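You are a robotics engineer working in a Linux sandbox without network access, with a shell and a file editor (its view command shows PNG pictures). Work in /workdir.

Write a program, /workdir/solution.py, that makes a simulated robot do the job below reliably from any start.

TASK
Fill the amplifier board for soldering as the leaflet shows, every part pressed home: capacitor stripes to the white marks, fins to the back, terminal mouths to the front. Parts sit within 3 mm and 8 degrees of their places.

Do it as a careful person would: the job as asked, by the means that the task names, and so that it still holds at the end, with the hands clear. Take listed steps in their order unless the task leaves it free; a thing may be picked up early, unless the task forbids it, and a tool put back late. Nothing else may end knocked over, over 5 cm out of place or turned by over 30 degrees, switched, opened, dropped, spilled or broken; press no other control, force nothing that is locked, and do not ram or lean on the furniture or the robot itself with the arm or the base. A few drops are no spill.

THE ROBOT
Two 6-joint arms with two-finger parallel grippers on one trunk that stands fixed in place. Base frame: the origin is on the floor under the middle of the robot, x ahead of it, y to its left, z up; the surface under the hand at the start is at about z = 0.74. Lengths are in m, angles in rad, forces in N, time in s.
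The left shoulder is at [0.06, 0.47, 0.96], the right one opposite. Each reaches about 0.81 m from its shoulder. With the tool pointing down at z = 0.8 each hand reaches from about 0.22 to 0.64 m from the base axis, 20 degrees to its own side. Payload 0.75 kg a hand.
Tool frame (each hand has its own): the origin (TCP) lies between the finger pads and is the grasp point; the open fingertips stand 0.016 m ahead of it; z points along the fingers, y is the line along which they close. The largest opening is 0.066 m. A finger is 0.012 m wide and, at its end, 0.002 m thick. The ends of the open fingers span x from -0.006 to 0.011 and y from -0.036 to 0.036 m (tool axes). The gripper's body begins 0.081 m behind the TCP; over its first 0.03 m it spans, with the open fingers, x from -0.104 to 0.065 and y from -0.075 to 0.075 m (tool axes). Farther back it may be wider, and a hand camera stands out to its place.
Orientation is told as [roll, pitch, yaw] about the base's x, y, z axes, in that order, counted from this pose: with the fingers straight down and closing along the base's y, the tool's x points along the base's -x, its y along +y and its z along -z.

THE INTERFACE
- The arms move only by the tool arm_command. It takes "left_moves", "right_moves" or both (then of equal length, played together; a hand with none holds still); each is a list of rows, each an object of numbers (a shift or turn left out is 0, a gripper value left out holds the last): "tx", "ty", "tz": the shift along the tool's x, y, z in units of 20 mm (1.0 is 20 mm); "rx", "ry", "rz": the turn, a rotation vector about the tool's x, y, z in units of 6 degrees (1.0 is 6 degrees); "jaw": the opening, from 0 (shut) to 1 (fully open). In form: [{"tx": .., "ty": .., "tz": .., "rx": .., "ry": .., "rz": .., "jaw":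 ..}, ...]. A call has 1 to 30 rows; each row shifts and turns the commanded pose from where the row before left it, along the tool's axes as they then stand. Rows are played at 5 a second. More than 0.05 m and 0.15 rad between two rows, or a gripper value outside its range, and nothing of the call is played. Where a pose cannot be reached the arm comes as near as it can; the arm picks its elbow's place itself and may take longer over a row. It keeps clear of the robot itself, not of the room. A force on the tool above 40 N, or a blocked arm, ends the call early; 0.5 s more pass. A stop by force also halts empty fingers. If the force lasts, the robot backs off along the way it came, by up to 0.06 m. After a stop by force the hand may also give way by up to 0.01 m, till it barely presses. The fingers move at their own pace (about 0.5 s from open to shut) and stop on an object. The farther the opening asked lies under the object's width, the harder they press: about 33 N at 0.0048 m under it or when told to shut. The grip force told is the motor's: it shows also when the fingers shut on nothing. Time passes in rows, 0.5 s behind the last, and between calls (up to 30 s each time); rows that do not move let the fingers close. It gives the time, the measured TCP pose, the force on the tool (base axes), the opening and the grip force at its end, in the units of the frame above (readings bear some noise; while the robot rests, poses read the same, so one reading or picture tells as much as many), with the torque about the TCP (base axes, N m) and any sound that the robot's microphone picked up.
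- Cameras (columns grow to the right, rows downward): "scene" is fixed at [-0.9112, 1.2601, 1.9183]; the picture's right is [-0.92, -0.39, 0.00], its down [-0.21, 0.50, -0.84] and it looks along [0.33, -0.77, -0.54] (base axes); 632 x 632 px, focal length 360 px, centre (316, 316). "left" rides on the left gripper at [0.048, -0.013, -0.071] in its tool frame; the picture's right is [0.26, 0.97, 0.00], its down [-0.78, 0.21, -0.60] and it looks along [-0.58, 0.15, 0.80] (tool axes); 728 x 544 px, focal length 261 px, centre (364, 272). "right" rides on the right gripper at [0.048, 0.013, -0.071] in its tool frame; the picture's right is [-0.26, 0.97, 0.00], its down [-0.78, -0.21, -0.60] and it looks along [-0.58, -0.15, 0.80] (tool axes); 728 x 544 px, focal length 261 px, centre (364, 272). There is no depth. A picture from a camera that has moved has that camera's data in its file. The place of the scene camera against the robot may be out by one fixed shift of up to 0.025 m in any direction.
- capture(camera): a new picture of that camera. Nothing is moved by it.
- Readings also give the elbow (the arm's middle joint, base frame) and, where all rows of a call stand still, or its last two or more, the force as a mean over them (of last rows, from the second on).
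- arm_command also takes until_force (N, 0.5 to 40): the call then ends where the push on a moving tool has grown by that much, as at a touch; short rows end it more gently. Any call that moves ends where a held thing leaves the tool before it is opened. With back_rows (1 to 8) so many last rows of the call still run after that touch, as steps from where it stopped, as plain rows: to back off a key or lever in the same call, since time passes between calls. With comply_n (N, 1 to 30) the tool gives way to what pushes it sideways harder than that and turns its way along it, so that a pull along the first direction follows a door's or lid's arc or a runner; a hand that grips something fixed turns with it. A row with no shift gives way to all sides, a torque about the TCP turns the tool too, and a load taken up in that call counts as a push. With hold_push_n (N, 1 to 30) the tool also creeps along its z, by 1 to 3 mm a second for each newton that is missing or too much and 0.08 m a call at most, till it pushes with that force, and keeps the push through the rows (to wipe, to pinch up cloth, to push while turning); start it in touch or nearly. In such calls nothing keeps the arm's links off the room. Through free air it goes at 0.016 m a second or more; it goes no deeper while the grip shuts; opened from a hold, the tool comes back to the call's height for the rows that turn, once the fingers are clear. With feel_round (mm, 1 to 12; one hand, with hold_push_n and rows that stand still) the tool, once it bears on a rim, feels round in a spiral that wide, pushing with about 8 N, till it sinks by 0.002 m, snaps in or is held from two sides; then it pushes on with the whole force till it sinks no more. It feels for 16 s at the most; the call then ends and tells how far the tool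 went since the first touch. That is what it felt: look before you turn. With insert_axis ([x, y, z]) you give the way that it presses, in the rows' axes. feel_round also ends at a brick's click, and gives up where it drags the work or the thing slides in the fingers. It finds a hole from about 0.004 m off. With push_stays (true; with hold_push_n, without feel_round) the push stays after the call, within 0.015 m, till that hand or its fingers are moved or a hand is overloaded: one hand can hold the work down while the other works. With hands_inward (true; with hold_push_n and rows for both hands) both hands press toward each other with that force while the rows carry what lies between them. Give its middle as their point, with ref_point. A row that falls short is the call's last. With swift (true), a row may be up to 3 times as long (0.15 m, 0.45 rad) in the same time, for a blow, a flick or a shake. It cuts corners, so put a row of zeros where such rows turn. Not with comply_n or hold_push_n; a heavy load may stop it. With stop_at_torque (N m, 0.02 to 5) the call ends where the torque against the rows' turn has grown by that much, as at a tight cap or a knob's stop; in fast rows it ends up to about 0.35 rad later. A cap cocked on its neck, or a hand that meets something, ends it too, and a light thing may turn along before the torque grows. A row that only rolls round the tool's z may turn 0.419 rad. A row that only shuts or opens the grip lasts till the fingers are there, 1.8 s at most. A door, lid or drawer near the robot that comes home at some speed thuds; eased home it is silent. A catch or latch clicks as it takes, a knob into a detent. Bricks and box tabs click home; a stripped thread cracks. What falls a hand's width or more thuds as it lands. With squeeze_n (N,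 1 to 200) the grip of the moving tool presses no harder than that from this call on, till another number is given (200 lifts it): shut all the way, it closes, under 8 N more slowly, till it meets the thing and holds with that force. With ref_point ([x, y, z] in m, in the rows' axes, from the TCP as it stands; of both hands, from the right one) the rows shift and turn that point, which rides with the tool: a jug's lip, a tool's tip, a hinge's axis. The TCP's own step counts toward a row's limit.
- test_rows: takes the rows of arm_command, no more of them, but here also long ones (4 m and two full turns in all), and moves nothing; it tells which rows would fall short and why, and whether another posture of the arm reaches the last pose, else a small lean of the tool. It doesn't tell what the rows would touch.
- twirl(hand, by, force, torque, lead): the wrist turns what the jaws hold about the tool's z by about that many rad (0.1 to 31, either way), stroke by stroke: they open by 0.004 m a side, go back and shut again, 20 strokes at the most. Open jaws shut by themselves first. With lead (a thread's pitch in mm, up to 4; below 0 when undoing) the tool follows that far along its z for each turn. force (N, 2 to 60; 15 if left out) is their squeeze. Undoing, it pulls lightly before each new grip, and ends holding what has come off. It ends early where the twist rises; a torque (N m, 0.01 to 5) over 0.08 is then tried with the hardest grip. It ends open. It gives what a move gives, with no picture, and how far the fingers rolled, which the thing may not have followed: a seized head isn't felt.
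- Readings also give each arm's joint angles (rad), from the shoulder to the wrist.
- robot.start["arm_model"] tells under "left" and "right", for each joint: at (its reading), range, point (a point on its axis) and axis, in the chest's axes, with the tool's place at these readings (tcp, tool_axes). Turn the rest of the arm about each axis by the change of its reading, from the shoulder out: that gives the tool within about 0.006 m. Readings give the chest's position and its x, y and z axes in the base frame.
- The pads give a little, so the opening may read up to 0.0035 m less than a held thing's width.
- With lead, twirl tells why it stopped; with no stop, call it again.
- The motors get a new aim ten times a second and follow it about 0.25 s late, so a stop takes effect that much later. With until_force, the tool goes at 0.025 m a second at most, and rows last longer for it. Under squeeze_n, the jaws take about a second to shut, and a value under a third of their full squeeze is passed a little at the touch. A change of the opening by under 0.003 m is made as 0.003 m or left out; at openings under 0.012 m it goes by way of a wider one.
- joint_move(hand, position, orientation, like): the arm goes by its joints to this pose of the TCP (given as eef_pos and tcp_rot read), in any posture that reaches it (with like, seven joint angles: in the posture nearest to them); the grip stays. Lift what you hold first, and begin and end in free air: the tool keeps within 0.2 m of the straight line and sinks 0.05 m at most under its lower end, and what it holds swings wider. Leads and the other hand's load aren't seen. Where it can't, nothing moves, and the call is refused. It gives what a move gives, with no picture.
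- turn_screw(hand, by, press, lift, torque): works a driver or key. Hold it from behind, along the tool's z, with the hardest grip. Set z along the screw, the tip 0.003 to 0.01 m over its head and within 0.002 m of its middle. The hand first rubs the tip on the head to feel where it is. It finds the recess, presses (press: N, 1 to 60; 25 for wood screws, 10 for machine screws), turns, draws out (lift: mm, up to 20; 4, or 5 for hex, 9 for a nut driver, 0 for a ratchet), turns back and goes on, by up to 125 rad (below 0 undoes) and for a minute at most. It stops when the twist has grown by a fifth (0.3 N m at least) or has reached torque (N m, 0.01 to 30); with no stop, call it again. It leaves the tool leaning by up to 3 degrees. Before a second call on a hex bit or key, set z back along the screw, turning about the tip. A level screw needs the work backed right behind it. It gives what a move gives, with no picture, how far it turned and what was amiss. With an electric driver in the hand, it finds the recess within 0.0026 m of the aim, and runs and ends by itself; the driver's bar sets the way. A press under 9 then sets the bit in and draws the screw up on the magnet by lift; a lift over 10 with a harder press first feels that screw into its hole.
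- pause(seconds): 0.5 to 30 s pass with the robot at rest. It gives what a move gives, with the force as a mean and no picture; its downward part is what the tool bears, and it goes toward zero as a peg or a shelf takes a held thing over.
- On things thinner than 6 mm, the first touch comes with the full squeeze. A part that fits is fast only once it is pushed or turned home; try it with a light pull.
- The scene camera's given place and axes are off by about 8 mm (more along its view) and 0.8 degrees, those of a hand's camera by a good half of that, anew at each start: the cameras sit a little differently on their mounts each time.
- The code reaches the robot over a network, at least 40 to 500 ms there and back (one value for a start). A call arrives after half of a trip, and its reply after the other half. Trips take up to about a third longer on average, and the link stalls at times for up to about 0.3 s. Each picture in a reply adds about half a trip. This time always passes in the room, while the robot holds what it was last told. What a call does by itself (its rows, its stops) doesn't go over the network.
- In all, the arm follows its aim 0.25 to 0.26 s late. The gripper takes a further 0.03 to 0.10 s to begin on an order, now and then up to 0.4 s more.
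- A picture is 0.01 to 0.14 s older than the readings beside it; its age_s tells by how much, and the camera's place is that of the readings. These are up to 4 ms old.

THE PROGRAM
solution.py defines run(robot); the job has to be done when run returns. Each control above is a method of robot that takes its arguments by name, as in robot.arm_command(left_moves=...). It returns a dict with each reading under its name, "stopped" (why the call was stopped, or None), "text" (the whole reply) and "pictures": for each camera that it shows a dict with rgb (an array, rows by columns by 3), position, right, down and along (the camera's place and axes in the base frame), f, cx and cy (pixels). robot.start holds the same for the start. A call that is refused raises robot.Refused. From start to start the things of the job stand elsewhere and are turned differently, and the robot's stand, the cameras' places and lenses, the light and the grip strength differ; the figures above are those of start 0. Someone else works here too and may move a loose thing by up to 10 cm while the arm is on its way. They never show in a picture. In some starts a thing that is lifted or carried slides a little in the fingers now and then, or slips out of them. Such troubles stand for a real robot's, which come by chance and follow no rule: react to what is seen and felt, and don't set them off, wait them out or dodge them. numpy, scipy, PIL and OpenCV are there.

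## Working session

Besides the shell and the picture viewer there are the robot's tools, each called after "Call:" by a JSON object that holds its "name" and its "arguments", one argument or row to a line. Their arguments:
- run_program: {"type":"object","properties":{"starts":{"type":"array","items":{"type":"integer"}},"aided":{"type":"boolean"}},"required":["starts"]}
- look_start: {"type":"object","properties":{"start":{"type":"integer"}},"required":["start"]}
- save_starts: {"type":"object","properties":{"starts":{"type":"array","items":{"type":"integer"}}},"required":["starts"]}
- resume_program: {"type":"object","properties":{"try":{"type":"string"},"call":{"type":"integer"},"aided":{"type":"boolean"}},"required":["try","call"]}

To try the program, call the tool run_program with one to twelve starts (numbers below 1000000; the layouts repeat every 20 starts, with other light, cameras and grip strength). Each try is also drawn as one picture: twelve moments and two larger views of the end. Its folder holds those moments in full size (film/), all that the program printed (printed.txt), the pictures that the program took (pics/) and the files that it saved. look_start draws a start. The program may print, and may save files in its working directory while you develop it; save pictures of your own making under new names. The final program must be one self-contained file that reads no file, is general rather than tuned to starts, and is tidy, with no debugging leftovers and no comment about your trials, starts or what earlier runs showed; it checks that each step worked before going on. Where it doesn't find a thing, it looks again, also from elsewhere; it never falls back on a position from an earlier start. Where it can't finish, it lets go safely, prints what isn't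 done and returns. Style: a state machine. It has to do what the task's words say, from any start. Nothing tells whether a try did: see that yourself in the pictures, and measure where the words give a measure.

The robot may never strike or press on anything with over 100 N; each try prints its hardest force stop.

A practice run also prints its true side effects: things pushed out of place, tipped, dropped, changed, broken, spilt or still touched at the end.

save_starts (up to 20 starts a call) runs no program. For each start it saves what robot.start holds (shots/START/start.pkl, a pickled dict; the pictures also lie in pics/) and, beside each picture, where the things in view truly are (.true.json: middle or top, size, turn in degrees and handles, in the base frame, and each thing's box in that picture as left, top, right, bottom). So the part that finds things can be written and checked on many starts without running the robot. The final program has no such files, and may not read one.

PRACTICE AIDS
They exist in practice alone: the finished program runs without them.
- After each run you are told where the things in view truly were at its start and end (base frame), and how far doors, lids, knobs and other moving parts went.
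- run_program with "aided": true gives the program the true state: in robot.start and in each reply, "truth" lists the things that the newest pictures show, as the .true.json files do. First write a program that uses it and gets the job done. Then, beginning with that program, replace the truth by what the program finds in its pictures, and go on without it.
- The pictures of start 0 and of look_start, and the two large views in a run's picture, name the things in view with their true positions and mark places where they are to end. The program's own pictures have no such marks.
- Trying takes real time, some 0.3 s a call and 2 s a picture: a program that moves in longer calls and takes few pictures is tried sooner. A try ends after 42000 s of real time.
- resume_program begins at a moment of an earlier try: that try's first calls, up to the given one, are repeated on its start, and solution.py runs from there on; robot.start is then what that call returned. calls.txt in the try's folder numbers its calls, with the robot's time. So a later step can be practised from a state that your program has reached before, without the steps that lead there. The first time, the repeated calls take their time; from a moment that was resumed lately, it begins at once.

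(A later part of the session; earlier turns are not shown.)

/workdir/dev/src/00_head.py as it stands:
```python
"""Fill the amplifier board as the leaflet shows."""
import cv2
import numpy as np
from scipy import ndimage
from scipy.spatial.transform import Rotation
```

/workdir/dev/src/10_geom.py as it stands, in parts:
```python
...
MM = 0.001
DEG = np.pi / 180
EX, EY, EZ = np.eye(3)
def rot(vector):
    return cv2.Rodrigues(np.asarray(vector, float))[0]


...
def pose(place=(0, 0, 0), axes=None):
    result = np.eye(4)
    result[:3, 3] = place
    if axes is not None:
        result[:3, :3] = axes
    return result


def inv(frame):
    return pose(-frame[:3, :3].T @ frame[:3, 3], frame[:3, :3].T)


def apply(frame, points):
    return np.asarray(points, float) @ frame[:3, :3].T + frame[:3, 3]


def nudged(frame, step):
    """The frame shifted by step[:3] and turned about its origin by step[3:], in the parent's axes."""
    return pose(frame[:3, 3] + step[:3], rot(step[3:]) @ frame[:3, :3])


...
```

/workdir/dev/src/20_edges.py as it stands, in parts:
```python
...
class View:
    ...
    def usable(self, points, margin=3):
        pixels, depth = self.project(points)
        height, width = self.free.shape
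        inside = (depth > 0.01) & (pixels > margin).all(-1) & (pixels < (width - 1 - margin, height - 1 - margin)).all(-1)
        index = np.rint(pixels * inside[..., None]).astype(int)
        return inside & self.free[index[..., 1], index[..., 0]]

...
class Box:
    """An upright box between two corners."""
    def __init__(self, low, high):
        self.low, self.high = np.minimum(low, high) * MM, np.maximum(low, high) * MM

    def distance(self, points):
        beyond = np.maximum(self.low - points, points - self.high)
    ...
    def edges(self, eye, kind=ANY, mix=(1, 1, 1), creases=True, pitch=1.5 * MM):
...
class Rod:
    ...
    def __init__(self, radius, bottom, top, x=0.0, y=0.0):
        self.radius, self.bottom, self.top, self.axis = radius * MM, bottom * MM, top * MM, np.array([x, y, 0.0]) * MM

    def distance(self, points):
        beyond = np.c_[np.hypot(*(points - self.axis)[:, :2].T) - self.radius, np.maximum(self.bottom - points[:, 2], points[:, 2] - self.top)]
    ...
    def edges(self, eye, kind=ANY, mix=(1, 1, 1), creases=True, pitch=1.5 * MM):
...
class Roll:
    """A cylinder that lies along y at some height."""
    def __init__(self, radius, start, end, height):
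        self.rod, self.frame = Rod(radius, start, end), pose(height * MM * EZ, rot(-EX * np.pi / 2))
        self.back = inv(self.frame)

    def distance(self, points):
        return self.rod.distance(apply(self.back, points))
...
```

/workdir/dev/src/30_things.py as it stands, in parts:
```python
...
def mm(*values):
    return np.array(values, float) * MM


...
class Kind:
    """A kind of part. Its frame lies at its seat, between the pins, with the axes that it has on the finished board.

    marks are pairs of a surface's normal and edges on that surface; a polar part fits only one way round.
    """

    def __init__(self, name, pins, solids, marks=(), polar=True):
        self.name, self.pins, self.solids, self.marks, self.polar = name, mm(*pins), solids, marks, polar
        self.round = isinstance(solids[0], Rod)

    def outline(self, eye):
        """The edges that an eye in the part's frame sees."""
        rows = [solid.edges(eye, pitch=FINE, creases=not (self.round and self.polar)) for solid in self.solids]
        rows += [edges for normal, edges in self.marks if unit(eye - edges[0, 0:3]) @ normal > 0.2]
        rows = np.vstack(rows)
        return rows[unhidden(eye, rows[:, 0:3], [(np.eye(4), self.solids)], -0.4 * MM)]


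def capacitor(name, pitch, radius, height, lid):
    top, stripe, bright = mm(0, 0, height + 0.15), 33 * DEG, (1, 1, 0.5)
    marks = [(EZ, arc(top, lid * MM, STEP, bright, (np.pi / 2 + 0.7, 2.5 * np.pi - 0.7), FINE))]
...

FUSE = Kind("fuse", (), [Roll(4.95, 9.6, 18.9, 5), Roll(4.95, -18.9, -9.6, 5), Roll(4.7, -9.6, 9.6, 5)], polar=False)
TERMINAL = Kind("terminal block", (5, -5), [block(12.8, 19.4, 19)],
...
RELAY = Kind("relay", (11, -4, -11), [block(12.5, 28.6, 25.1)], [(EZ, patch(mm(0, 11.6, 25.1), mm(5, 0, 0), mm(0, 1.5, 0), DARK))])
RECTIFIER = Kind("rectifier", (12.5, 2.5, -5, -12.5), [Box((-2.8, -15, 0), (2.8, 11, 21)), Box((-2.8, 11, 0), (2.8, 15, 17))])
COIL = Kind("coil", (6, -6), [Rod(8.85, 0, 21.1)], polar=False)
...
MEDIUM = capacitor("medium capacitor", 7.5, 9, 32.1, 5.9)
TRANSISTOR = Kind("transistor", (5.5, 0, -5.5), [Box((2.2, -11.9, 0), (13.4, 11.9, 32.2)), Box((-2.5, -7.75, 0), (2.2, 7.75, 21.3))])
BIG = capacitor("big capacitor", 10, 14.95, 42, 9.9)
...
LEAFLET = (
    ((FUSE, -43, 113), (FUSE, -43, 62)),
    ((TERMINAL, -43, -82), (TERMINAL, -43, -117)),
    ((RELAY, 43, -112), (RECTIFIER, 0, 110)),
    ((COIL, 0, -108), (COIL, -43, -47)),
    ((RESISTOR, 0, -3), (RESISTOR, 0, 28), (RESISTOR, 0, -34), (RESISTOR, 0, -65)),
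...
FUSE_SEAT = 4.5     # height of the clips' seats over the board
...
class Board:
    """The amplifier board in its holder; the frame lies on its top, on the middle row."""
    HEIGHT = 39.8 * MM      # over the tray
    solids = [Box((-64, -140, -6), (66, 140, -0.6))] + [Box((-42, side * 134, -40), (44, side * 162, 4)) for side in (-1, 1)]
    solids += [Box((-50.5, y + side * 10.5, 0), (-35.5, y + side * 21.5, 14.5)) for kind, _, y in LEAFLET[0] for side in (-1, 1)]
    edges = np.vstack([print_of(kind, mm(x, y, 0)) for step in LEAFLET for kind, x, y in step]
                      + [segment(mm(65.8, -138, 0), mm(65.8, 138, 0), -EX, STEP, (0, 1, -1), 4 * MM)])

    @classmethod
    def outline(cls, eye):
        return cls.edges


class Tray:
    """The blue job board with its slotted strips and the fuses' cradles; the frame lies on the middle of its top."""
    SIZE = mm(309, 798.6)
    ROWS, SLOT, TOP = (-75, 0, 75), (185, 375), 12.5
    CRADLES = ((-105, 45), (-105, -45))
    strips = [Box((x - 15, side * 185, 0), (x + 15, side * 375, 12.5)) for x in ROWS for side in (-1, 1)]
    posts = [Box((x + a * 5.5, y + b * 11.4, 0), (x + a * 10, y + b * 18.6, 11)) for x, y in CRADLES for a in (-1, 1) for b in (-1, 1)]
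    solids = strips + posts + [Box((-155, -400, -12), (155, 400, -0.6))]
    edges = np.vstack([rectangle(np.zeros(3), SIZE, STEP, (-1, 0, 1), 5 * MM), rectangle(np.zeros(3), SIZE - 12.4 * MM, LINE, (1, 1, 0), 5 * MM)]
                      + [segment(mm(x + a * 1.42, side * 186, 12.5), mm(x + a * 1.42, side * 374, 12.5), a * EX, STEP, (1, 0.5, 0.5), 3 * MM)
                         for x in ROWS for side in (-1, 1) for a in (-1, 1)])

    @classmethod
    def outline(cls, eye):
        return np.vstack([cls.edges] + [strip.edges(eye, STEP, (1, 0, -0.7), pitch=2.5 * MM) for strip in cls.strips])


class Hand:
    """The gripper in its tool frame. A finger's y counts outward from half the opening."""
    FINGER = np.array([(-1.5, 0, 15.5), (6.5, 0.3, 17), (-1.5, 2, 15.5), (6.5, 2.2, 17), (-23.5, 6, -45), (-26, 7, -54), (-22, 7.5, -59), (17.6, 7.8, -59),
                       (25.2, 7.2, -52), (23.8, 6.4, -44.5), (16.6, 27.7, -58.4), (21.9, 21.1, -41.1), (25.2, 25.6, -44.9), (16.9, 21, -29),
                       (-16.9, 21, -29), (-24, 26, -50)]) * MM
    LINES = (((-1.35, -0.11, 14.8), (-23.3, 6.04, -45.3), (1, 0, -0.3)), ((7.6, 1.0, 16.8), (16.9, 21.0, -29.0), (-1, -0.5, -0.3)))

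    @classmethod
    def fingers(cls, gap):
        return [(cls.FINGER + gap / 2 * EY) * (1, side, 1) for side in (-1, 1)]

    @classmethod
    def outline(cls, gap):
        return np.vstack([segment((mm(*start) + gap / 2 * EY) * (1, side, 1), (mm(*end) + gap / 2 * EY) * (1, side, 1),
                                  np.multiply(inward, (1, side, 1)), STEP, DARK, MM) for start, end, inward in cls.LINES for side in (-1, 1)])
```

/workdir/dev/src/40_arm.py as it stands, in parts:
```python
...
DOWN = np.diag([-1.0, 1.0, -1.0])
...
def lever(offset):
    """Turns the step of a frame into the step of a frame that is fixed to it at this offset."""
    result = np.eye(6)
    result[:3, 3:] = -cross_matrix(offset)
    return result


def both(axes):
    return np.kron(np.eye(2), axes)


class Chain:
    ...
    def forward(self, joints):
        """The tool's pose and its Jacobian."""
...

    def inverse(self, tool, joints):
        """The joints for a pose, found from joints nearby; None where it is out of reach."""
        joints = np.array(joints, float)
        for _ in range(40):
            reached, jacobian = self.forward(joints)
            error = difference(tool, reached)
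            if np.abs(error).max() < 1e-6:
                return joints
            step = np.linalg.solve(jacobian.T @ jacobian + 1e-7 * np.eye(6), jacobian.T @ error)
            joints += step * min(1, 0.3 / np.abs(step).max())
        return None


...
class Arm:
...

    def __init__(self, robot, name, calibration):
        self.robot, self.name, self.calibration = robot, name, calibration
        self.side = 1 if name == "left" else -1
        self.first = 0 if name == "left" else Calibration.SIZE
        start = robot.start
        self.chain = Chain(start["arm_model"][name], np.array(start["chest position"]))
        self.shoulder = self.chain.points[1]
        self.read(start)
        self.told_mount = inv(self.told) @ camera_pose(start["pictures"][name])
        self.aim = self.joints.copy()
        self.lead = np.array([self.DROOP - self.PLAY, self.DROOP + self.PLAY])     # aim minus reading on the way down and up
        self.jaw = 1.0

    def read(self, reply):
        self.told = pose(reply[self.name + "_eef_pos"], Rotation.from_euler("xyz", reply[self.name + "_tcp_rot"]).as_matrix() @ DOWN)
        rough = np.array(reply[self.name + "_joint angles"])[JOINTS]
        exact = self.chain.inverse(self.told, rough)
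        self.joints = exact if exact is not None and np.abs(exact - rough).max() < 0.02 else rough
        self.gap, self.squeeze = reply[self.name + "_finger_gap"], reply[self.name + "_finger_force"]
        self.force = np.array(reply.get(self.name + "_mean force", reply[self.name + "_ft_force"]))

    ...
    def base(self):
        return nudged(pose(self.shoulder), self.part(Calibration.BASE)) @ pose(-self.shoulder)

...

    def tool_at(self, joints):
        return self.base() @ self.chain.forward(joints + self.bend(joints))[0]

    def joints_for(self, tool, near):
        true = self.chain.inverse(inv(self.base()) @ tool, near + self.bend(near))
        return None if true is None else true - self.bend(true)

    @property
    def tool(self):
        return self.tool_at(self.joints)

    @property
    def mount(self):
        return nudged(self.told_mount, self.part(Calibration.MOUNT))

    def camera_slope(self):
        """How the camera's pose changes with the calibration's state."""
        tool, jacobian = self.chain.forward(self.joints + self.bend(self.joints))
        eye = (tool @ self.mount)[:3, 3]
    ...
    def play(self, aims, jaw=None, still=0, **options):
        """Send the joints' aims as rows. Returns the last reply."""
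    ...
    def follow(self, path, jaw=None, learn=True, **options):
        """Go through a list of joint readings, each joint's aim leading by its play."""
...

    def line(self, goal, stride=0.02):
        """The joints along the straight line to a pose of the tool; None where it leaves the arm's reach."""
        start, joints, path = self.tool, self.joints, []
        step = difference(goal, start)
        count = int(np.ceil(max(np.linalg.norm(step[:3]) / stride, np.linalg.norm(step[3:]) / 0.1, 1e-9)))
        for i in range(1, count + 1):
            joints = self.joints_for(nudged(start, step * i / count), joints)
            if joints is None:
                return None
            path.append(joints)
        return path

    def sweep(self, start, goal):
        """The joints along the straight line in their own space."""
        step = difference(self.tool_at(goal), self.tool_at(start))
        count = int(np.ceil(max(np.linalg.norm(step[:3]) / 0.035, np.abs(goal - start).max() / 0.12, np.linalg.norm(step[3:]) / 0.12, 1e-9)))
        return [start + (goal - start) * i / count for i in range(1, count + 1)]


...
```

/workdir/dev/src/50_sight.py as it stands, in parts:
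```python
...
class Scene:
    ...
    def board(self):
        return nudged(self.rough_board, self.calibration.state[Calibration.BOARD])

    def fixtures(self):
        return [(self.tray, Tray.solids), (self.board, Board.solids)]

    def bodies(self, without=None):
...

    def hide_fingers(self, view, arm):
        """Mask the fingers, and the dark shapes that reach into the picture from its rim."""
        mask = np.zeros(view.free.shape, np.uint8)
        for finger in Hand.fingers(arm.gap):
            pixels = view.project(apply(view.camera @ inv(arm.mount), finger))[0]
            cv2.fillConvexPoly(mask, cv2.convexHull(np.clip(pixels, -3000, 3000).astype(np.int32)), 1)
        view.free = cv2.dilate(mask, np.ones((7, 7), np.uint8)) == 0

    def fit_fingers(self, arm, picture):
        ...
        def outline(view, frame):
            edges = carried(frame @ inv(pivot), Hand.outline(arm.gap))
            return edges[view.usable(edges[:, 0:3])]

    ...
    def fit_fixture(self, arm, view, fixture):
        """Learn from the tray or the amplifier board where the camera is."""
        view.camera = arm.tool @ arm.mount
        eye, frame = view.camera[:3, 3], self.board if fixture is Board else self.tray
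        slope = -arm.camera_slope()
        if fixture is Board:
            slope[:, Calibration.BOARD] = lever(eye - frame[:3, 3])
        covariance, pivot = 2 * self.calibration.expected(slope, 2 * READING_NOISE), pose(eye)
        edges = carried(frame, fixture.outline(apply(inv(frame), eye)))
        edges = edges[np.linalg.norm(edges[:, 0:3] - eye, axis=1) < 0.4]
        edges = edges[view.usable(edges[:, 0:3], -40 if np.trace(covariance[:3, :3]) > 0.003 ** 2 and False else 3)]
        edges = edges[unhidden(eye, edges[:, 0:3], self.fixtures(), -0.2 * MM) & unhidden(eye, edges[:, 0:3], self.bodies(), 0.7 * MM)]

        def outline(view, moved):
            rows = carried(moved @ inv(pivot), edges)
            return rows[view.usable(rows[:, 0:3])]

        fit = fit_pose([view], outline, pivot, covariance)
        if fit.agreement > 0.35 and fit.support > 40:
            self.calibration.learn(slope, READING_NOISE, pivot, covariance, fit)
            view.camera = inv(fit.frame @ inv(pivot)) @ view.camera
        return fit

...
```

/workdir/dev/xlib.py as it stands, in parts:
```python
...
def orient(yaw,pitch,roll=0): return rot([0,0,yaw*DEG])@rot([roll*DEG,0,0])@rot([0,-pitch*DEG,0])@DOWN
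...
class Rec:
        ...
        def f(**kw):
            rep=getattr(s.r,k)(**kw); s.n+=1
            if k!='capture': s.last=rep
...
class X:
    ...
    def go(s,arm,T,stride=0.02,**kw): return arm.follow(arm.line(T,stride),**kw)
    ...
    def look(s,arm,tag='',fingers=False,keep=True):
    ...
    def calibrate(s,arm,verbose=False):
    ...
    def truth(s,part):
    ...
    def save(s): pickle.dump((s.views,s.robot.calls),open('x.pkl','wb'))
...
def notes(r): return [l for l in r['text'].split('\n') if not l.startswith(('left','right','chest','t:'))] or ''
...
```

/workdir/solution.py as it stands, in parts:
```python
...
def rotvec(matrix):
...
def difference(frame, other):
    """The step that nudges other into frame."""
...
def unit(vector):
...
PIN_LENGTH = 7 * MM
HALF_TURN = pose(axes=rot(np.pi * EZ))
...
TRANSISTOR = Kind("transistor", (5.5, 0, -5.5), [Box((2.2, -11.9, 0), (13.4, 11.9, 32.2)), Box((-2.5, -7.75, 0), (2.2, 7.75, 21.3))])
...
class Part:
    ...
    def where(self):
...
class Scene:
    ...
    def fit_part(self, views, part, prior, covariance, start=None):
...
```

View /tmp/m.png

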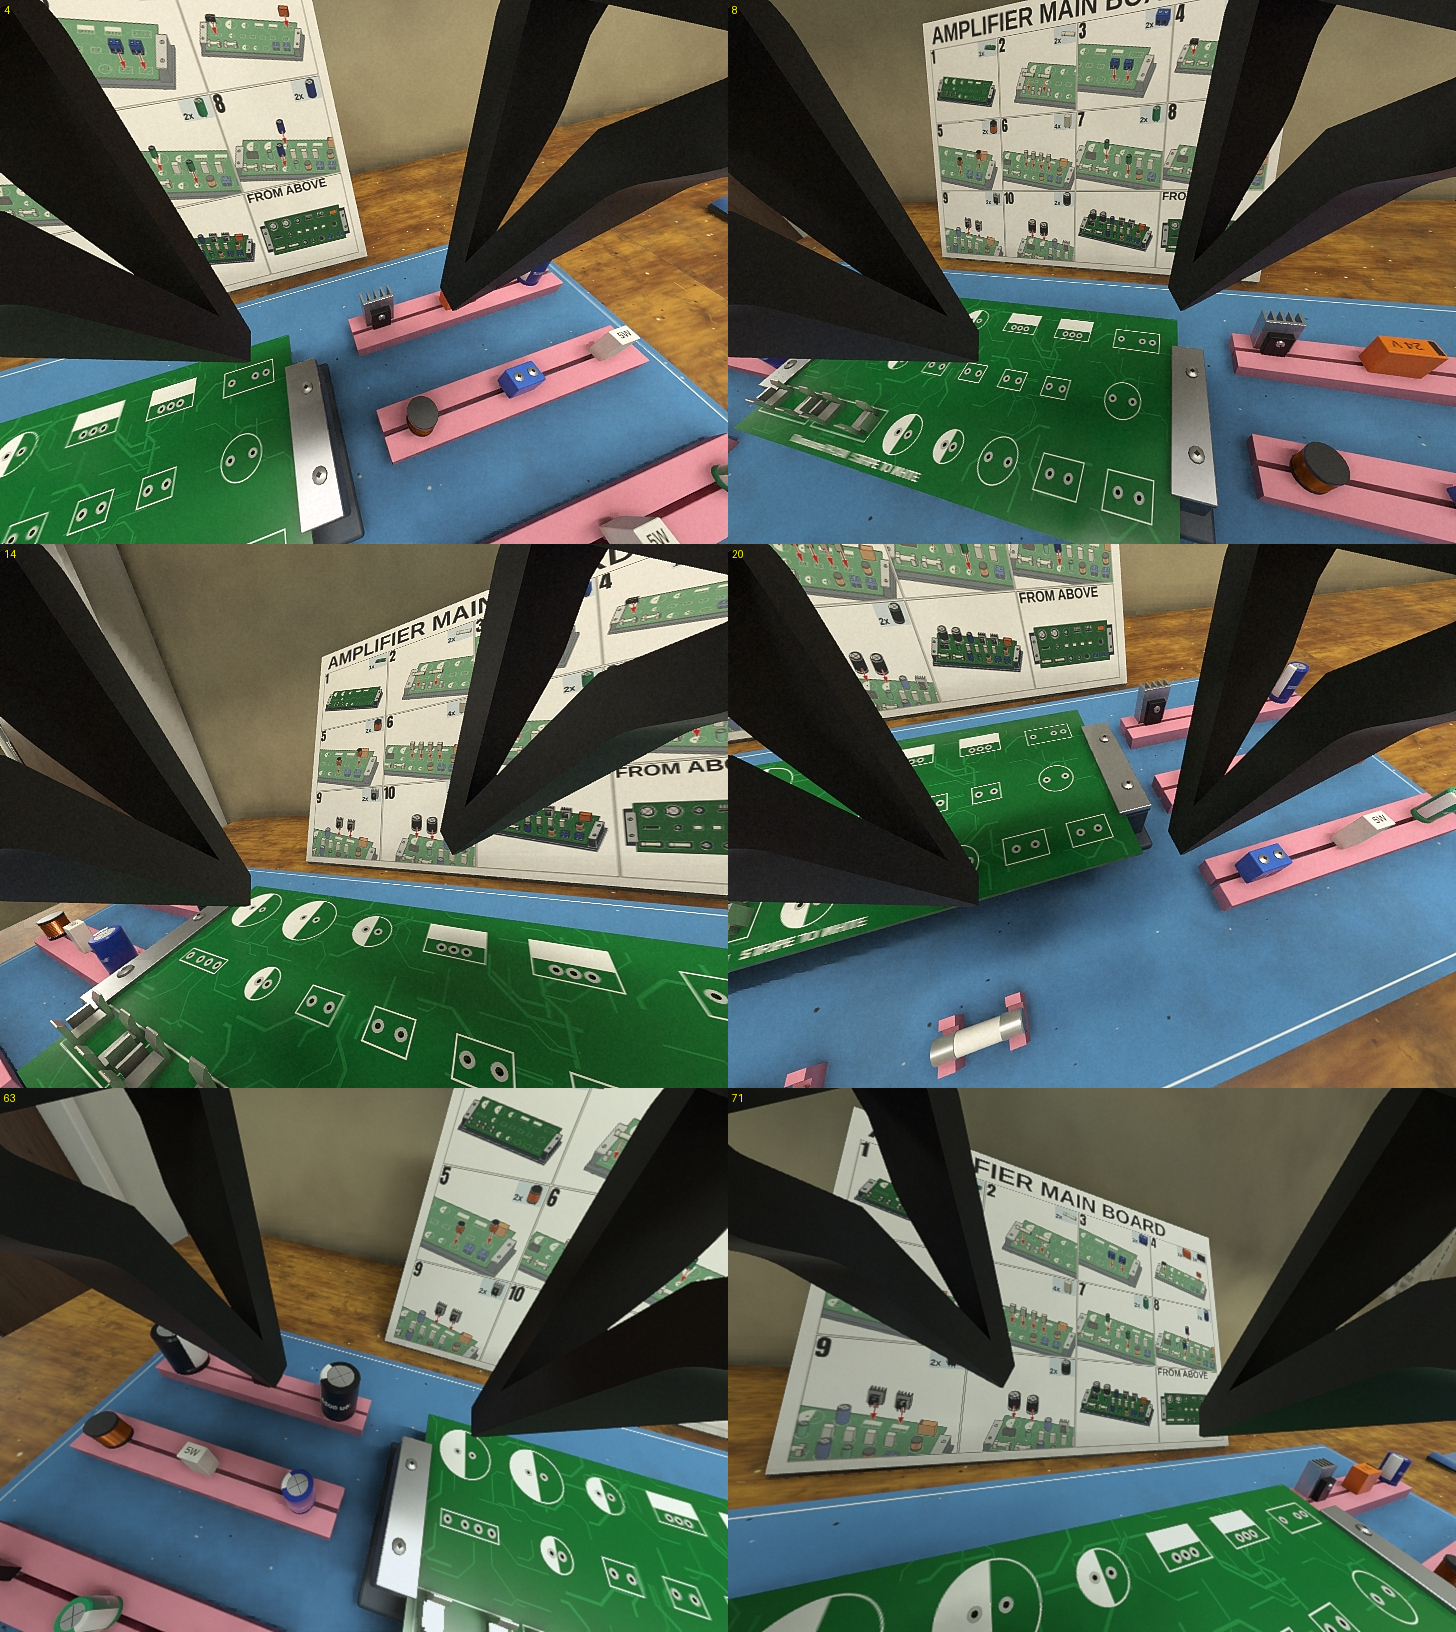

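```bash
cd /workdir/dev; python3 - <<'E'
import re
p='src/00_head.py'; s=open(p).read()
s=s.replace("from scipy.spatial.transform import Rotation","from scipy.spatial import ConvexHull\nfrom scipy.spatial.transform import Rotation"); open(p,'w').write(s)

p='src/30_things.py'; s=open(p).read()
s=s.replace('''    marks are pairs of a surface's normal and edges on that surface; a polar part fits only one way round.
    """

    def __init__(self, name, pins, solids, marks=(), polar=True):
        self.name, self.pins, self.solids, self.marks, self.polar = name, mm(*pins), solids, marks, polar
        self.round = isinstance(solids[0], Rod)
''','''    marks are pairs of a surface's normal and edges on that surface; a polar part fits only one way round.
    holds tell how the fingers may close on it: the hand's heading in degrees, the middle, the width, and a cost.
    """

    def __init__(self, name, pins, solids, marks=(), polar=True, holds=None):
        self.name, self.pins, self.solids, self.marks, self.polar = name, mm(*pins), solids, marks, polar
        body = solids[0]
        self.round = isinstance(body, Rod)
        self.height = max(solid.height for solid in solids)
        if holds is None and self.round:
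            holds = [(heading, (0, 0), 2 * body.radius / MM, 0) for heading in range(0, 180, 10)]
        elif holds is None:
            depth, width = (body.high - body.low)[:2] / MM
            holds = [(0, (0, 0), width, 3), (90, (0, 0), depth, 0)]
            holds += [(side * np.arctan2(depth, width) / DEG, (0, 0), np.hypot(depth, width), 15) for side in (-1, 1)]
        self.holds = holds
''')
s=s.replace("Roll(4.7, -9.6, 9.6, 5)], polar=False)","Roll(4.7, -9.6, 9.6, 5)], polar=False,\n            holds=[(90, (0, 0), 9.5, 0)])")
s=s.replace("Box((-2.8, 11, 0), (2.8, 15, 17))])","Box((-2.8, 11, 0), (2.8, 15, 17))],\n                 holds=[(90, (0, 0), 5.6, 0), (0, (0, 0), 30, 10)])")
s=s.replace("Box((-2.5, -7.75, 0), (2.2, 7.75, 21.3))])","Box((-2.5, -7.75, 0), (2.2, 7.75, 21.3))],\n                  holds=[(0, (4.5, 0), 23.8, 3), (90, (5.45, 0), 15.9, 0)]\n                  + [(side * heading, (x, -side * y), width, 15) for side in (-1, 1) for heading, x, y, width in ((25, 7.8, 0, 26.3), (41, 6.6, 1, 25.3))])")
s=s.replace('''    solids = strips + posts + [Box((-155, -400, -12), (155, 400, -0.6))]
''','''    solids = strips + posts + [Box((-155, -400, -12), (155, 400, -0.6))]
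    surroundings = [Box((-400, -900, -60), (400, 900, -12)), Box((200, -260, -12), (400, 260, 330))]       # the bench and the leaflet
''')
s=s.replace('''class Hand:
    """The gripper in its tool frame. A finger's y counts outward from half the opening."""
''','''def skin(corners, pitch):
    """Points spread over the hull of some corners."""
    points = []
    for a, b, c in corners[ConvexHull(corners).simplices]:
        count = int(np.ceil(2 * np.linalg.norm([a - b, b - c, c - a], axis=1).max() / pitch))
        points += [a + (b - a) * i / count + (c - a) * j / count for i in range(count + 1) for j in range(count + 1 - i)]
    points = np.vstack([corners, points])
    return points[np.unique(np.floor(points / pitch), axis=0, return_index=True)[1]]


def corners_of(low, high):
    return np.array([(x, y, z) for x in (low[0], high[0]) for y in (low[1], high[1]) for z in (low[2], high[2])]) * MM


class Hand:
    """The gripper in its tool frame. A finger's y counts outward from half the opening."""
    OPENING, PAD = 66 * MM, mm(2.5, 0, 12)
''')
s=s.replace('''
    @classmethod
    def fingers(cls, gap):''','''    FINGER_SKIN = np.vstack([FINGER[:4], skin(FINGER, 4 * MM)])
    BODY = np.vstack([skin(corners_of(*box), 10 * MM) for box in (((-25, -77, -110), (25, 77, -74)), ((-105, -29, -146), (30, 29, -98)),
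                                                                  ((-30, -30, -215), (32, 30, -146)))])
    CAMERA = skin(corners_of((-9, -9, -19), (9, 9, 0)), 4 * MM)

    @classmethod
    def points(cls, gap, mount):
        """Points on the surface of the whole hand."""
        fingers = [(cls.FINGER_SKIN + gap / 2 * EY) * (1, side, 1) for side in (-1, 1)]
        return np.vstack(fingers + [cls.BODY, apply(mount, cls.CAMERA)])

    @classmethod
    def fingers(cls, gap):''')
open(p,'w').write(s)

p='src/20_edges.py'; s=open(p).read()
s=s.replace('''        self.low, self.high = np.minimum(low, high) * MM, np.maximum(low, high) * MM
''','''        self.low, self.high = np.minimum(low, high) * MM, np.maximum(low, high) * MM
        self.height = self.high[2]
''')
s=s.replace('''np.array([x, y, 0.0]) * MM
''','''np.array([x, y, 0.0]) * MM
        self.height = self.top
''')
s=s.replace('''        self.back = inv(self.frame)

    def distance''','''        self.back, self.height = inv(self.frame), (height + radius) * MM

    def distance''')
open(p,'w').write(s)

p='src/40_arm.py'; s=open(p).read()
s=s.replace('''    def inverse(self, tool, joints):''','''    def posture(self, tool):
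        """The joints for a pose, with the elbow up and the wrist bent down; None where it is out of reach."""
        shoulder, elbow, wrist = self.points[[1, 2, 4]]
        upper, fore, hand = (np.linalg.norm(link) for link in (elbow - shoulder, wrist - elbow, self.tool[:3, 3] - wrist))
        reach = apply(tool, -hand * EZ) - shoulder
        cosine = (reach @ reach - upper ** 2 - fore ** 2) / (2 * upper * fore)
        if abs(cosine) > 0.999:
            return None
        ahead, bend = np.cross(self.axes[1], EZ), np.arccos(cosine)
        first, second = (np.arctan2(link @ ahead, link[2]) for link in (elbow - shoulder, wrist - elbow))
        slope = np.arctan2(np.hypot(*reach[:2]), reach[2]) - np.arctan2(fore * np.sin(bend), upper + fore * cosine)
        arm = self.zero[:3] + (np.arctan2(np.cross(ahead, reach)[2], ahead @ reach), slope - first, bend - second + first)
        rest = self.forward(np.r_[arm, 0, 0, 0])[0][:3, :3].T @ tool[:3, :3]
        return np.r_[arm, Rotation.from_matrix(rest).as_euler("ZYZ")]

    def inverse(self, tool, joints):''')
s=s.replace('''    @property
    def tool(self):
        return self.tool_at(self.joints)
''','''    def posture(self, tool, spare=0.03):
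        """The joints for a true pose, where they leave room for small moves and so much spare at the shoulder."""
        true = self.chain.posture(inv(self.base()) @ tool)
        if true is None:
            return None
        joints = true - self.bend(true)
        low, high = self.chain.range.T + ((0.1, 0.1, 0.5, 0.1, 2.1, 0.1), (-0.1, -spare, -0.3, -0.1, -0.1, -0.1))
        return joints if (joints > low).all() and (joints < high).all() and true[2] > 0.52 else None

    @property
    def tool(self):
        return self.tool_at(self.joints)
''')
open(p,'w').write(s)
E
cat > src/60_grips.py <<'E'


# ---------------------------------------------------------------- choosing grips

PLAY_ROUND_PART = 8 * MM    # how much wider than the part the fingers open
PRESS_SPARE = 0.075         # what the shoulder's aim needs beyond its place to press a part home


def hand_axes(heading, lean):
    """The tool's axes with the fingers leaning toward a heading; in degrees."""
    return rot(heading * DEG * EZ) @ rot(-lean * DEG * EY) @ DOWN


def clearance(points, bodies, enough=0.02):
    """How near the points come to the bodies."""
    least = enough
    for frame, solids in bodies:
        local = apply(inv(frame), points)
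        if len(solids) <= 3 and np.abs(local).max(1).min() > 0.045 + enough:
            continue
        for solid in solids:
            near = local[local[:, 2] < solid.height + least]
            if len(near):
                least = min(least, solid.distance(near).min())
    return least


class Grip:
    """A way to hold a part: the tool's pose in the part's frame."""

    def __init__(self, axes, middle, width, cost):
        self.tool, self.width, self.cost = pose(middle - axes @ Hand.PAD, axes), width, cost
        self.opening = max(width + PLAY_ROUND_PART, 14 * MM)


def upright_grips(kind):
    """All grips from above, the best first: those that lean little and hold low."""
    heights = [4.5] if kind is FUSE else np.arange(9, kind.height / MM - 3, 4)
    grips = [Grip(hand_axes(heading + turn, lean), mm(*middle, height), width * MM, cost + abs(lean) + 0.8 * (height - heights[0]) + 3 * (lean < 0))
             for heading, middle, width, cost in kind.holds for turn in (0, 180) for lean in range(-30, 61, 3) for height in heights]
    return sorted(grips, key=lambda grip: grip.cost)


class Planner:
    """Finds grips with which an arm can take a part where it is and set it down where it is wanted."""
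    NEEDED, WANTED = 1.8 * MM, 4 * MM

    def __init__(self, scene, arm, part):
        self.arm, self.part = arm, part
        self.obstacles = scene.obstacles(part)

    def cost(self, grip, frame, spare=0.03):
        """What it costs to have the hand there with this grip; infinite where it can't be."""
        tool = frame @ grip.tool
        joints = self.arm.posture(tool, spare)
        if joints is None or self.arm.posture(nudged(tool, mm(0, 0, 45, 0, 0, 0))) is None:
            return np.inf
        room = clearance(apply(tool, Hand.points(grip.opening, self.arm.mount)), self.obstacles, self.WANTED)
        return np.inf if room < self.NEEDED else 5 * (self.WANTED - room) / MM + 30 * max(0.75 - joints[2], 0) + 0.5 * abs(joints[5])

    def best(self, grips, stops, bound=np.inf):
        """The cheapest grip that suits all stops, which are pairs of the part's pose and the shoulder's spare."""
        found = None
        for grip in grips:
            total = grip.cost
            if total >= bound:
                break
            for frame, spare in stops:
                total += self.cost(grip, frame, spare) if total < bound else np.inf
            if total < bound:
                found, bound = grip, total
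        return found, bound
E
python3 - <<'E'
p='/workdir/dev/src/50_sight.py'; s=open(p).read()
s=s.replace('''    def hide_fingers(''','''    def obstacles(self, without=None):
        return self.bodies(without) + self.fixtures() + [(self.tray, Tray.surroundings)]

    def hide_fingers(''')
s=s.replace("view.usable(edges[:, 0:3], -40 if np.trace(covariance[:3, :3]) > 0.003 ** 2 and False else 3)","view.usable(edges[:, 0:3])")
open(p,'w').write(s)
E
cat > pl1.py <<'E'
from core import *
import pickle,time
exec(open('xlib.py').read())
class Fake:
    start=pickle.load(open('../shots/2/start.pkl','rb')); Refused=Exception
x=X(Fake()); sc=x.sc
for a in sc.arms:
    T=a.chain.forward(np.array([.3,.9,.8,.4,1.,-1.]))[0]; print(a.chain.posture(T))
print(len(Hand.points(.02,a.mount)))
def desc(g):
    R=g.tool[:3,:3]; return 'heading %4.0f lean %3.0f h %2.0f'%(np.degrees(np.arctan2(-R[0,1],R[1,1])),np.degrees(np.arcsin(R[2,0]*-1)),apply(g.tool,Hand.PAD)[2]*1e3)
done=set()
for step in LEAFLET:
    for kind,px,py in step:
        place=sc.board@pose(mm(px,py,FUSE_SEAT if kind is FUSE else 0)); t=time.time()
        G=upright_grips(kind); res=[]
        for part in sc.parts:
            if part.kind is not kind or id(part) in done: continue
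            for a in sc.arms:
                P=Planner(sc,a,part); g0,c0=P.best(G,[(place,PRESS_SPARE)])
                if g0 is None: continue
                g,c=P.best(G,[(place,PRESS_SPARE),(part.frame,.03)])
                print('   ',kind.name,px,py,part.frame[:2,3],a.name,'dest only:',desc(g0),round(c0),'| direct:',desc(g) if g else None,np.round(c))
                res.append((min(c,c0+25+(100 if part.frame[1,3]*a.side<-.1 else 0)),part))
        # prefer the part on the place's side
        part=min((p for p in sc.parts if p.kind is kind and id(p) not in done),key=lambda p:-p.frame[1,3]*(1 if py>=np.median([q[2] for q in step if q[0] is kind]) else -1))
        done.add(id(part)); part.frame=place; print(round(time.time()-t,1))
E
timeout 550 python3 pl1.py
```

```text
[ 1.48  0.9   0.8   0.34  0.96 -0.45]
[ 0.3  0.9  0.8  0.4  1.  -1. ]
2105
    fuse -43 113 [0.46 0.04] left dest only: heading  -90 lean   3 h  5 5 | direct: heading  -90 lean   3 h  5 6.0
    fuse -43 113 [ 0.46 -0.04] left dest only: heading  -90 lean   3 h  5 5 | direct: heading  -90 lean  21 h  5 31.0
0.1
    fuse -43 62 [ 0.46 -0.04] left dest only: heading  -90 lean  15 h  4 22 | direct: heading  -90 lean  21 h  5 31.0
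0.1
    terminal block -43 -82 [ 0.49 -0.21] left dest only: heading  -33 lean  45 h 13 64 | direct: None inf
    terminal block -43 -82 [ 0.49 -0.21] right dest only: heading   90 lean  12 h  9 15 | direct: heading  -90 lean  -9 h  9 17.0
    terminal block -43 -82 [ 0.56 -0.28] left dest only: heading  -33 lean  45 h 13 64 | direct: None inf
    terminal block -43 -82 [ 0.56 -0.28] right dest only: heading   90 lean  12 h  9 15 | direct: heading  -90 lean  -9 h  9 17.0
0.3
    terminal block -43 -117 [ 0.56 -0.28] right dest only: heading  -90 lean  -0 h  9 4 | direct: heading  -90 lean  -0 h  9 4.0
0.1
    relay 43 -112 [ 0.64 -0.28] right dest only: heading  180 lean -27 h 13 37 | direct: None inf
0.5
    rectifier 0 110 [0.49 0.35] left dest only: heading  -90 lean  21 h  9 26 | direct: heading  -90 lean  21 h 13 27.0
0.1
    coil 0 -108 [0.56 0.35] right dest only: heading   40 lean  12 h  9 15 | direct: None inf
    coil 0 -108 [ 0.56 -0.21] right dest only: heading   40 lean  12 h  9 15 | direct: heading   30 lean  12 h 13 18.0
3.4
    coil -43 -47 [0.56 0.35] left dest only: heading  -50 lean  33 h 13 38 | direct: heading  -50 lean  33 h 13 39.0
    coil -43 -47 [0.56 0.35] right dest only: heading   60 lean  15 h  9 18 | direct: None inf
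3.0
    resistor 0 -3 [0.49 0.21] left dest only: heading  -36 lean  33 h 13 53 | direct: heading  -36 lean  33 h 13 54.0
    resistor 0 -3 [0.49 0.21] right dest only: heading   36 lean  33 h 13 51 | direct: None inf
    resistor 0 -3 [0.56 0.28] left dest only: heading  -36 lean  33 h 13 53 | direct: heading  -36 lean  33 h 13 54.0
    resistor 0 -3 [0.56 0.28] right dest only: heading   36 lean  33 h 13 51 | direct: None inf
    resistor 0 -3 [ 0.49 -0.28] left dest only: heading  -36 lean  33 h 13 53 | direct: None inf
    resistor 0 -3 [ 0.49 -0.28] right dest only: heading   36 lean  33 h 13 51 | direct: heading   -0 lean  51 h 13 60.0
    resistor 0 -3 [ 0.56 -0.35] left dest only: heading  -36 lean  33 h 13 53 | direct: None inf
    resistor 0 -3 [ 0.56 -0.35] right dest only: heading   36 lean  33 h 13 51 | direct: heading   36 lean  33 h 13 52.0
1.5
    resistor 0 28 [0.49 0.21] left dest only: heading  144 lean -27 h  9 46 | direct: heading  -36 lean  27 h 13 47.0
    resistor 0 28 [ 0.49 -0.28] left dest only: heading  144 lean -27 h  9 46 | direct: None inf
    resistor 0 28 [ 0.56 -0.35] left dest only: heading  144 lean -27 h  9 46 | direct: None inf
1.5
    resistor 0 -34 [ 0.49 -0.28] right dest only: heading   36 lean  27 h 13 45 | direct: heading   -0 lean  33 h 13 46.0
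    resistor 0 -34 [ 0.56 -0.35] right dest only: heading   36 lean  27 h 13 45 | direct: heading   36 lean  27 h 13 46.0
0.6
    resistor 0 -65 [ 0.49 -0.28] right dest only: heading   -0 lean  24 h 13 37 | direct: heading   -0 lean  24 h 13 37.0
0.3
    slim capacitor 0 62 [0.49 0.28] left dest only: heading  -40 lean  21 h  9 24 | direct: heading  140 lean -18 h  9 25.0
    slim capacitor 0 62 [ 0.49 -0.35] left dest only: heading  -40 lean  21 h  9 24 | direct: None inf
2.8
    slim capacitor -43 -15 [ 0.49 -0.35] left dest only: heading  -50 lean  27 h 13 31 | direct: None inf
    slim capacitor -43 -15 [ 0.49 -0.35] right dest only: heading   60 lean  21 h 13 26 | direct: heading   60 lean  21 h 13 26.0
1.8
    medium capacitor 43 23 [0.56 0.21] left dest only: heading  -30 lean  36 h 13 44 | direct: heading  -30 lean  36 h 13 45.0
    medium capacitor 43 23 [0.56 0.21] right dest only: heading   40 lean  48 h 25 63 | direct: None inf
    medium capacitor 43 23 [ 0.64 -0.35] left dest only: heading  -30 lean  36 h 13 44 | direct: None inf
    medium capacitor 43 23 [ 0.64 -0.35] right dest only: heading   40 lean  48 h 25 63 | direct: heading   40 lean  48 h 25 64.0
2.9
    medium capacitor -43 18 [ 0.64 -0.35] left dest only: heading  -60 lean  21 h  9 24 | direct: None inf
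    medium capacitor -43 18 [ 0.64 -0.35] right dest only: heading   60 lean  27 h 13 33 | direct: heading   60 lean  27 h 13 34.0
3.7
    transistor 41 -20 [0.64 0.28] left dest only: heading  -41 lean  48 h 29 90 | direct: None inf
    transistor 41 -20 [0.64 0.28] right dest only: heading   41 lean  39 h 13 59 | direct: None inf
    transistor 41 -20 [ 0.64 -0.21] left dest only: heading  -41 lean  48 h 29 90 | direct: None inf
    transistor 41 -20 [ 0.64 -0.21] right dest only: heading   41 lean  39 h 13 59 | direct: heading   41 lean  39 h 13 60.0
1.5
    transistor 41 -64 [ 0.64 -0.21] right dest only: heading   -0 lean  39 h 13 49 | direct: heading   -0 lean  39 h 13 49.0
0.3
    big capacitor 43 66 [0.64 0.21] left dest only: heading  -40 lean  30 h 13 34 | direct: heading  -40 lean  30 h 13 35.0
    big capacitor 43 66 [0.64 0.35] left dest only: heading  -40 lean  30 h 13 34 | direct: None inf
4.4
    big capacitor 43 113 [0.64 0.35] left dest only: heading  150 lean -21 h  9 26 | direct: None inf
4.9
```

```bash
cd /workdir/dev; python3 - <<'E'
p='src/40_arm.py'; s=open(p).read()
s=s.replace('''        arm = self.zero[:3] + (np.arctan2(np.cross(ahead, reach)[2], ahead @ reach), slope - first, bend - second + first)
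''','''        mirror = np.sign(self.axes[0, 2])
        arm = self.zero[:3] + (mirror * np.arctan2(np.cross(ahead, reach)[2], ahead @ reach), slope - first, bend - second + first)
''').replace('''as_euler("ZYZ")]''','''as_euler("ZYZ") * (mirror, 1, mirror)]''')
open(p,'w').write(s)
E
timeout 550 python3 pl1.py | grep -v "direct: None" | cut -c1-170
```

```text
[ 0.3  0.9  0.8  0.4  1.  -1. ]
[ 0.3  0.9  0.8  0.4  1.  -1. ]
2105
    fuse -43 113 [0.46 0.04] left dest only: heading  -90 lean   3 h  5 6 | direct: heading  -90 lean   3 h  5 6.0
    fuse -43 113 [ 0.46 -0.04] left dest only: heading  -90 lean   3 h  5 6 | direct: heading  -90 lean  21 h  5 32.0
0.1
    fuse -43 62 [ 0.46 -0.04] left dest only: heading  -90 lean  15 h  4 23 | direct: heading  -90 lean  21 h  5 32.0
0.1
    terminal block -43 -82 [ 0.49 -0.21] right dest only: heading   90 lean  12 h  9 15 | direct: heading  -90 lean  -9 h  9 17.0
    terminal block -43 -82 [ 0.56 -0.28] right dest only: heading   90 lean  12 h  9 15 | direct: heading  -90 lean  -9 h  9 17.0
0.3
    terminal block -43 -117 [ 0.56 -0.28] right dest only: heading  -90 lean  -0 h  9 4 | direct: heading  -90 lean  -0 h  9 4.0
0.1
0.5
    rectifier 0 110 [0.49 0.35] left dest only: heading   90 lean -21 h  9 27 | direct: heading   90 lean -21 h  9 27.0
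0.1
    coil 0 -108 [ 0.56 -0.21] right dest only: heading   40 lean  12 h  9 15 | direct: heading   30 lean  12 h 13 18.0
3.3
    coil -43 -47 [0.56 0.35] left dest only: heading  -50 lean  33 h 13 38 | direct: heading  -50 lean  33 h 13 38.0
2.8
    resistor 0 -3 [0.56 0.28] left dest only: heading  -36 lean  33 h 13 53 | direct: heading  -36 lean  33 h 13 53.0
    resistor 0 -3 [ 0.49 -0.28] right dest only: heading   36 lean  33 h 13 51 | direct: heading   -0 lean  51 h 13 60.0
    resistor 0 -3 [ 0.56 -0.35] right dest only: heading   36 lean  33 h 13 51 | direct: heading   36 lean  33 h 13 52.0
1.4
    resistor 0 28 [0.49 0.21] left dest only: heading  -36 lean  27 h 13 46 | direct: heading  -36 lean  27 h 13 46.0
1.2
    resistor 0 -34 [ 0.49 -0.28] right dest only: heading   36 lean  27 h 13 45 | direct: heading   -0 lean  33 h 13 46.0
    resistor 0 -34 [ 0.56 -0.35] right dest only: heading   36 lean  27 h 13 45 | direct: heading   36 lean  27 h 13 46.0
0.6
    resistor 0 -65 [ 0.49 -0.28] right dest only: heading   -0 lean  24 h 13 37 | direct: heading   -0 lean  24 h 13 37.0
0.3
    slim capacitor 0 62 [0.49 0.28] left dest only: heading  -40 lean  21 h  9 24 | direct: heading  150 lean -21 h  9 26.0
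2.6
    slim capacitor -43 -15 [ 0.49 -0.35] right dest only: heading   60 lean  21 h 13 26 | direct: heading   60 lean  21 h 13 26.0
1.9
    medium capacitor 43 23 [0.56 0.21] left dest only: heading  -30 lean  36 h 13 44 | direct: heading  -40 lean  36 h 21 50.0
    medium capacitor 43 23 [ 0.64 -0.35] right dest only: heading   40 lean  48 h 25 63 | direct: heading   40 lean  48 h 25 64.0
2.9
    medium capacitor -43 18 [ 0.64 -0.35] right dest only: heading   60 lean  27 h 13 33 | direct: heading   60 lean  27 h 13 34.0
3.8
    transistor 41 -20 [ 0.64 -0.21] right dest only: heading   41 lean  39 h 13 59 | direct: heading   41 lean  39 h 13 60.0
1.2
    transistor 41 -64 [ 0.64 -0.21] right dest only: heading   -0 lean  39 h 13 49 | direct: heading   -0 lean  39 h 13 49.0
0.3
    big capacitor 43 66 [0.64 0.21] left dest only: heading  -40 lean  30 h 13 34 | direct: heading  -30 lean  30 h 13 35.0
3.9
4.4
```

```bash
cd /workdir/dev; python3 - <<'E'
p='src/40_arm.py'; s=open(p).read()
s=s.replace('''
    def __init__(self, robot, name, calibration):''','''    STIFFNESS = np.array([43.0, 250.0, 210.0, 10.0, 35.0, 10.0])     # N m per rad

    def __init__(self, robot, name, calibration):''')
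s=s.replace('''    def line(self, goal, stride=0.02):''','''    def press(self, shift, force, point, rows=1):
        """Aim at the tool's pose moved by a shift, and beyond it by what the joints give under a force at a point."""
        tool, jacobian = self.chain.forward(self.joints + self.bend(self.joints))
        jacobian = lever(point - self.tool[:3, 3]) @ jacobian
        motion = np.linalg.solve(jacobian.T @ jacobian + np.diag([0, 1, 1, 0, 0, 0]) * 1e-3, jacobian[:3].T @ shift)
        torque = jacobian[:3].T @ force
        way = np.clip((motion + torque / self.STIFFNESS) / (2 * self.PLAY), -1, 1)
        way[1] = np.sign(torque[1])
        aim = self.joints + motion + self.lead.mean(0) + way * (self.lead[1] - self.lead[0]) / 2 + torque / self.STIFFNESS
        aim = np.clip(aim, self.chain.range[:, 0] + 0.01, self.chain.range[:, 1] - 0.01)
        return self.play([self.aim + (aim - self.aim) * (i + 1) / rows for i in range(rows)])

    def line(self, goal, stride=0.02):''')
open(p,'w').write(s)
E
cat > x5lib.py <<'E'
def desc(g):
    R=g.tool[:3,:3]; return 'heading %.0f lean %.0f h %.0f w %.0f'%(np.degrees(np.arctan2(-R[0,1],R[1,1])),np.degrees(np.arcsin(R[2,0]*-1)),apply(g.tool,Hand.PAD)[2]*1e3,g.width*1e3)
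def raised(T,d): return pose(T[:3,3]+EZ*d,T[:3,:3])
class Y(X):
    def solve(s,arm,T):
        q=arm.posture(T,0.0); assert q is not None,('reach',T[:3,3]); return q
    def held(s,arm): return next((p for p in s.sc.parts if p.holder is arm),None)
    def travel(s,arm,T,jaw=None):
        goal=s.solve(arm,T); part=s.held(arm); pts=Hand.points(max(arm.gap,(jaw or 0)*.066),arm.mount)
        if part: pts=np.vstack([pts,apply(part.frame,skin(corners_of((-15,-15,-7),(15,15,10)),6*MM))])
        obst=s.sc.obstacles(part)
        for lift in (0,.05,.1,.16,.24):
            a,b=arm.joints-lift*np.eye(6)[1],goal-lift*np.eye(6)[1]; mid=arm.sweep(a,b)
            if all(clearance(apply(arm.tool_at(q),pts),obst,.015)>=.015 for q in mid[:-1]): break
        return arm.follow((arm.sweep(arm.joints,a) if lift else [])+mid+(arm.sweep(b,goal) if lift else []),jaw)
    def trim(s,arm,T,point,tol=0.8,ztol=2.0,n=6):
        out=[]
        for i in range(n):
            e=apply(arm.tool,point)-apply(T,point); out.append((e*1e3).round(1).tolist())
            if np.hypot(*e[:2])<tol*MM and abs(e[2])<ztol*MM: break
            s.go(arm,raised(T,e[2]) if abs(e[2])<ztol*MM else T)
        return out
    def fit_standing(s,arm,part,tag):
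        v=s.look(arm,tag); f=s.sc.fit_part([v],part,part.frame,np.diag(np.r_[mm(.4,1.5,.2),np.array([.5,.5,2])*DEG]**2))
        d=difference(f.frame,part.frame); print('  seen',round(f.agreement,2),d[:3]*1e3,d[3:]/DEG)
        if f.agreement>0.3: part.frame=f.frame
    def refit(s,arm,part,tag='',sig=6):
        v=s.look(arm,tag); T=arm.tool; W=part.where; pv=apply(T,Hand.PAD)
        cov=both(T[:3,:3])@np.diag(np.r_[mm(.5,.4,.5),np.array([1.5,sig,1.5])*DEG]**2)@both(T[:3,:3]).T
        Lv=lever(W[:3,3]-pv); f=s.sc.fit_part([v],part,W,Lv@cov@Lv.T)
        if f.agreement>0.3: part.frame=inv(T)@f.frame; s.views[-1]['parts']=[(p.kind.name,p.where,p.holder is not None) for p in s.sc.parts]
        return f
    def pick(s,a,part,g):
        G=part.frame@g.tool
        s.travel(a,raised(G,.045),g.opening/.066); s.fit_standing(a,part,'hover'); G=part.frame@g.tool
        top=part.kind.height-apply(g.tool,Hand.PAD)[2]
        s.trim(a,raised(G,top+.014),Hand.PAD,1.5,3); s.go(a,G,0.006); t=s.trim(a,G,Hand.PAD,1.0,1.5)
        a.play([],0,still=1); part.frame=inv(a.tool)@part.frame; part.holder=a
        part.frame[1,3]-=apply(part.frame,apply(g.tool,Hand.PAD))[1]
        s.refit(a,part,'shut',1); T=a.tool
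        s.go(a,raised(T,.012),0.004,learn=False); s.go(a,raised(T,.05),0.01); F0=part.frame; f=s.refit(a,part,'lifted',2); d=difference(part.frame,F0)
        print('  pick',t[-1],len(t),'gap',a.gap,a.squeeze,'fit',round(f.agreement,2),d[:3]*1e3,d[3:]/DEG,s.truth(part)[1:3])
    def insert(s,a,part,px,py,forces=(5,10,15,20,25,30)):
        fuse=part.kind is FUSE; L=5*MM if fuse else PIN_LENGTH
        flip=HALF_TURN if getattr(part,'flip',False) else np.eye(4)
        place=lambda: s.sc.board@pose(mm(px,py,FUSE_SEAT if fuse else 0))@flip
        goal=lambda h: raised(place()@inv(part.frame),h)
        tip=lambda: apply(part.frame,-EZ*(0 if fuse else L))
        def err(): return apply(a.tool,tip())-apply(place(),-EZ*(0 if fuse else L))
        def show(t,r,look=True):
            ag=s.refit(a,part,t,3).agreement if look else 0
            print('    %-5s'%t,(err()*1e3).round(1),(rotvec(part.where[:3,:3]@place()[:3,:3].T)/DEG).round(),'F',a.force.round(),((a.aim-a.joints-a.lead.mean(0))*1e3).round()[[1,2,4]],(round(ag,2),*s.truth(part)[1:]) if look else '',notes(r))
        s.travel(a,goal(.045)); s.refit(a,part,'over',1.5)
        for attempt in range(4):
            s.go(a,goal(L+.010),0.008,learn=attempt==0); s.refit(a,part,'close',1.5)
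            for peck in range(4):
                t=s.trim(a,goal(L+.007),tip(),1.0,2.5,5)
                r=s.go(a,goal(L-.002),0.004,learn=False); show('land',r,False)
                if np.hypot(*err()[:2])<1.3*MM: break
                s.go(a,goal(L+.007),learn=False)
            pad0=apply(a.tool,Hand.PAD)-err()
            for F in forces:
                pad=apply(a.tool,Hand.PAD); shift=np.r_[(pad0-pad)[:2]*1.0,-min(2*MM,max(err()[2],0))]
                way=unit(apply(part.where,-EZ*L)-apply(part.where,apply(inv(part.frame),Hand.PAD))) if part.kind is TRANSISTOR else -EZ
                r=a.press(shift,F*way/-way[2],pad,2); snap='snap' in r['text']; show('F%d'%F,r)
                if snap or r['stopped'] or err()[2]<0.3*MM: break
            if snap or err()[2]<1*MM: break
            a.press(np.zeros(3),EZ*1e-6,pad,2)
        else: return False
        a.press(np.zeros(3),-EZ*1e-6,apply(a.tool,Hand.PAD),2)
        part.frame=place(); part.holder=None
        a.play([],max(a.gap+.008,.014)/.066,still=1); s.go(a,raised(a.tool,.045),0.008,learn=False); s.look(a,'left'); print('  end',s.truth(part),place()[:3,3])
        return True
    def job(s,src,px,py,pred=lambda g:True,flip=False):
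        part=s.part(*src); a=s.L if src[1]>0 or part.kind is FUSE else s.R; part.flip=flip
        place=s.sc.board@pose(mm(px,py,FUSE_SEAT if part.kind is FUSE else 0))@(HALF_TURN if flip else np.eye(4))
        g,c=Planner(s.sc,a,part).best([g for g in upright_grips(part.kind) if pred(g)],[(place,PRESS_SPARE),(part.frame,.03)])
        print(part.kind.name,px,py,a.name,desc(g),round(c)); s.pick(a,part,g); return s.insert(a,part,px,py)
    def park(s,a): s.travel(a,pose((.38,a.side*.42,1.0),orient(0,0)))
def heading(g): R=g.tool[:3,:3]; return np.degrees(np.arctan2(-R[0,1],R[1,1]))
E
cat > x5.py <<'E'
def run(robot):
    x=Y(robot)
    try:
        x.park(x.L); x.calibrate(x.R)
        x.job((.565,-.21),0,-108) and x.job((.49,-.28),0,-65,lambda g:abs(heading(g))<1) and x.job((.565,-.35),0,-34,lambda g:abs(heading(g)-35)<2) and x.job((.64,-.35),-43,18) and x.job((.64,-.21),41,-64)
    finally: x.save()
E
cat > mk.sh <<'E'
#!/bin/bash
cd /workdir/dev; cat src/*.py xlib.py x5lib.py $1 > ../solution.py; cd ..; python3 -c "import solution"
E
./mk.sh x5.py
```

```text
(no output)
```

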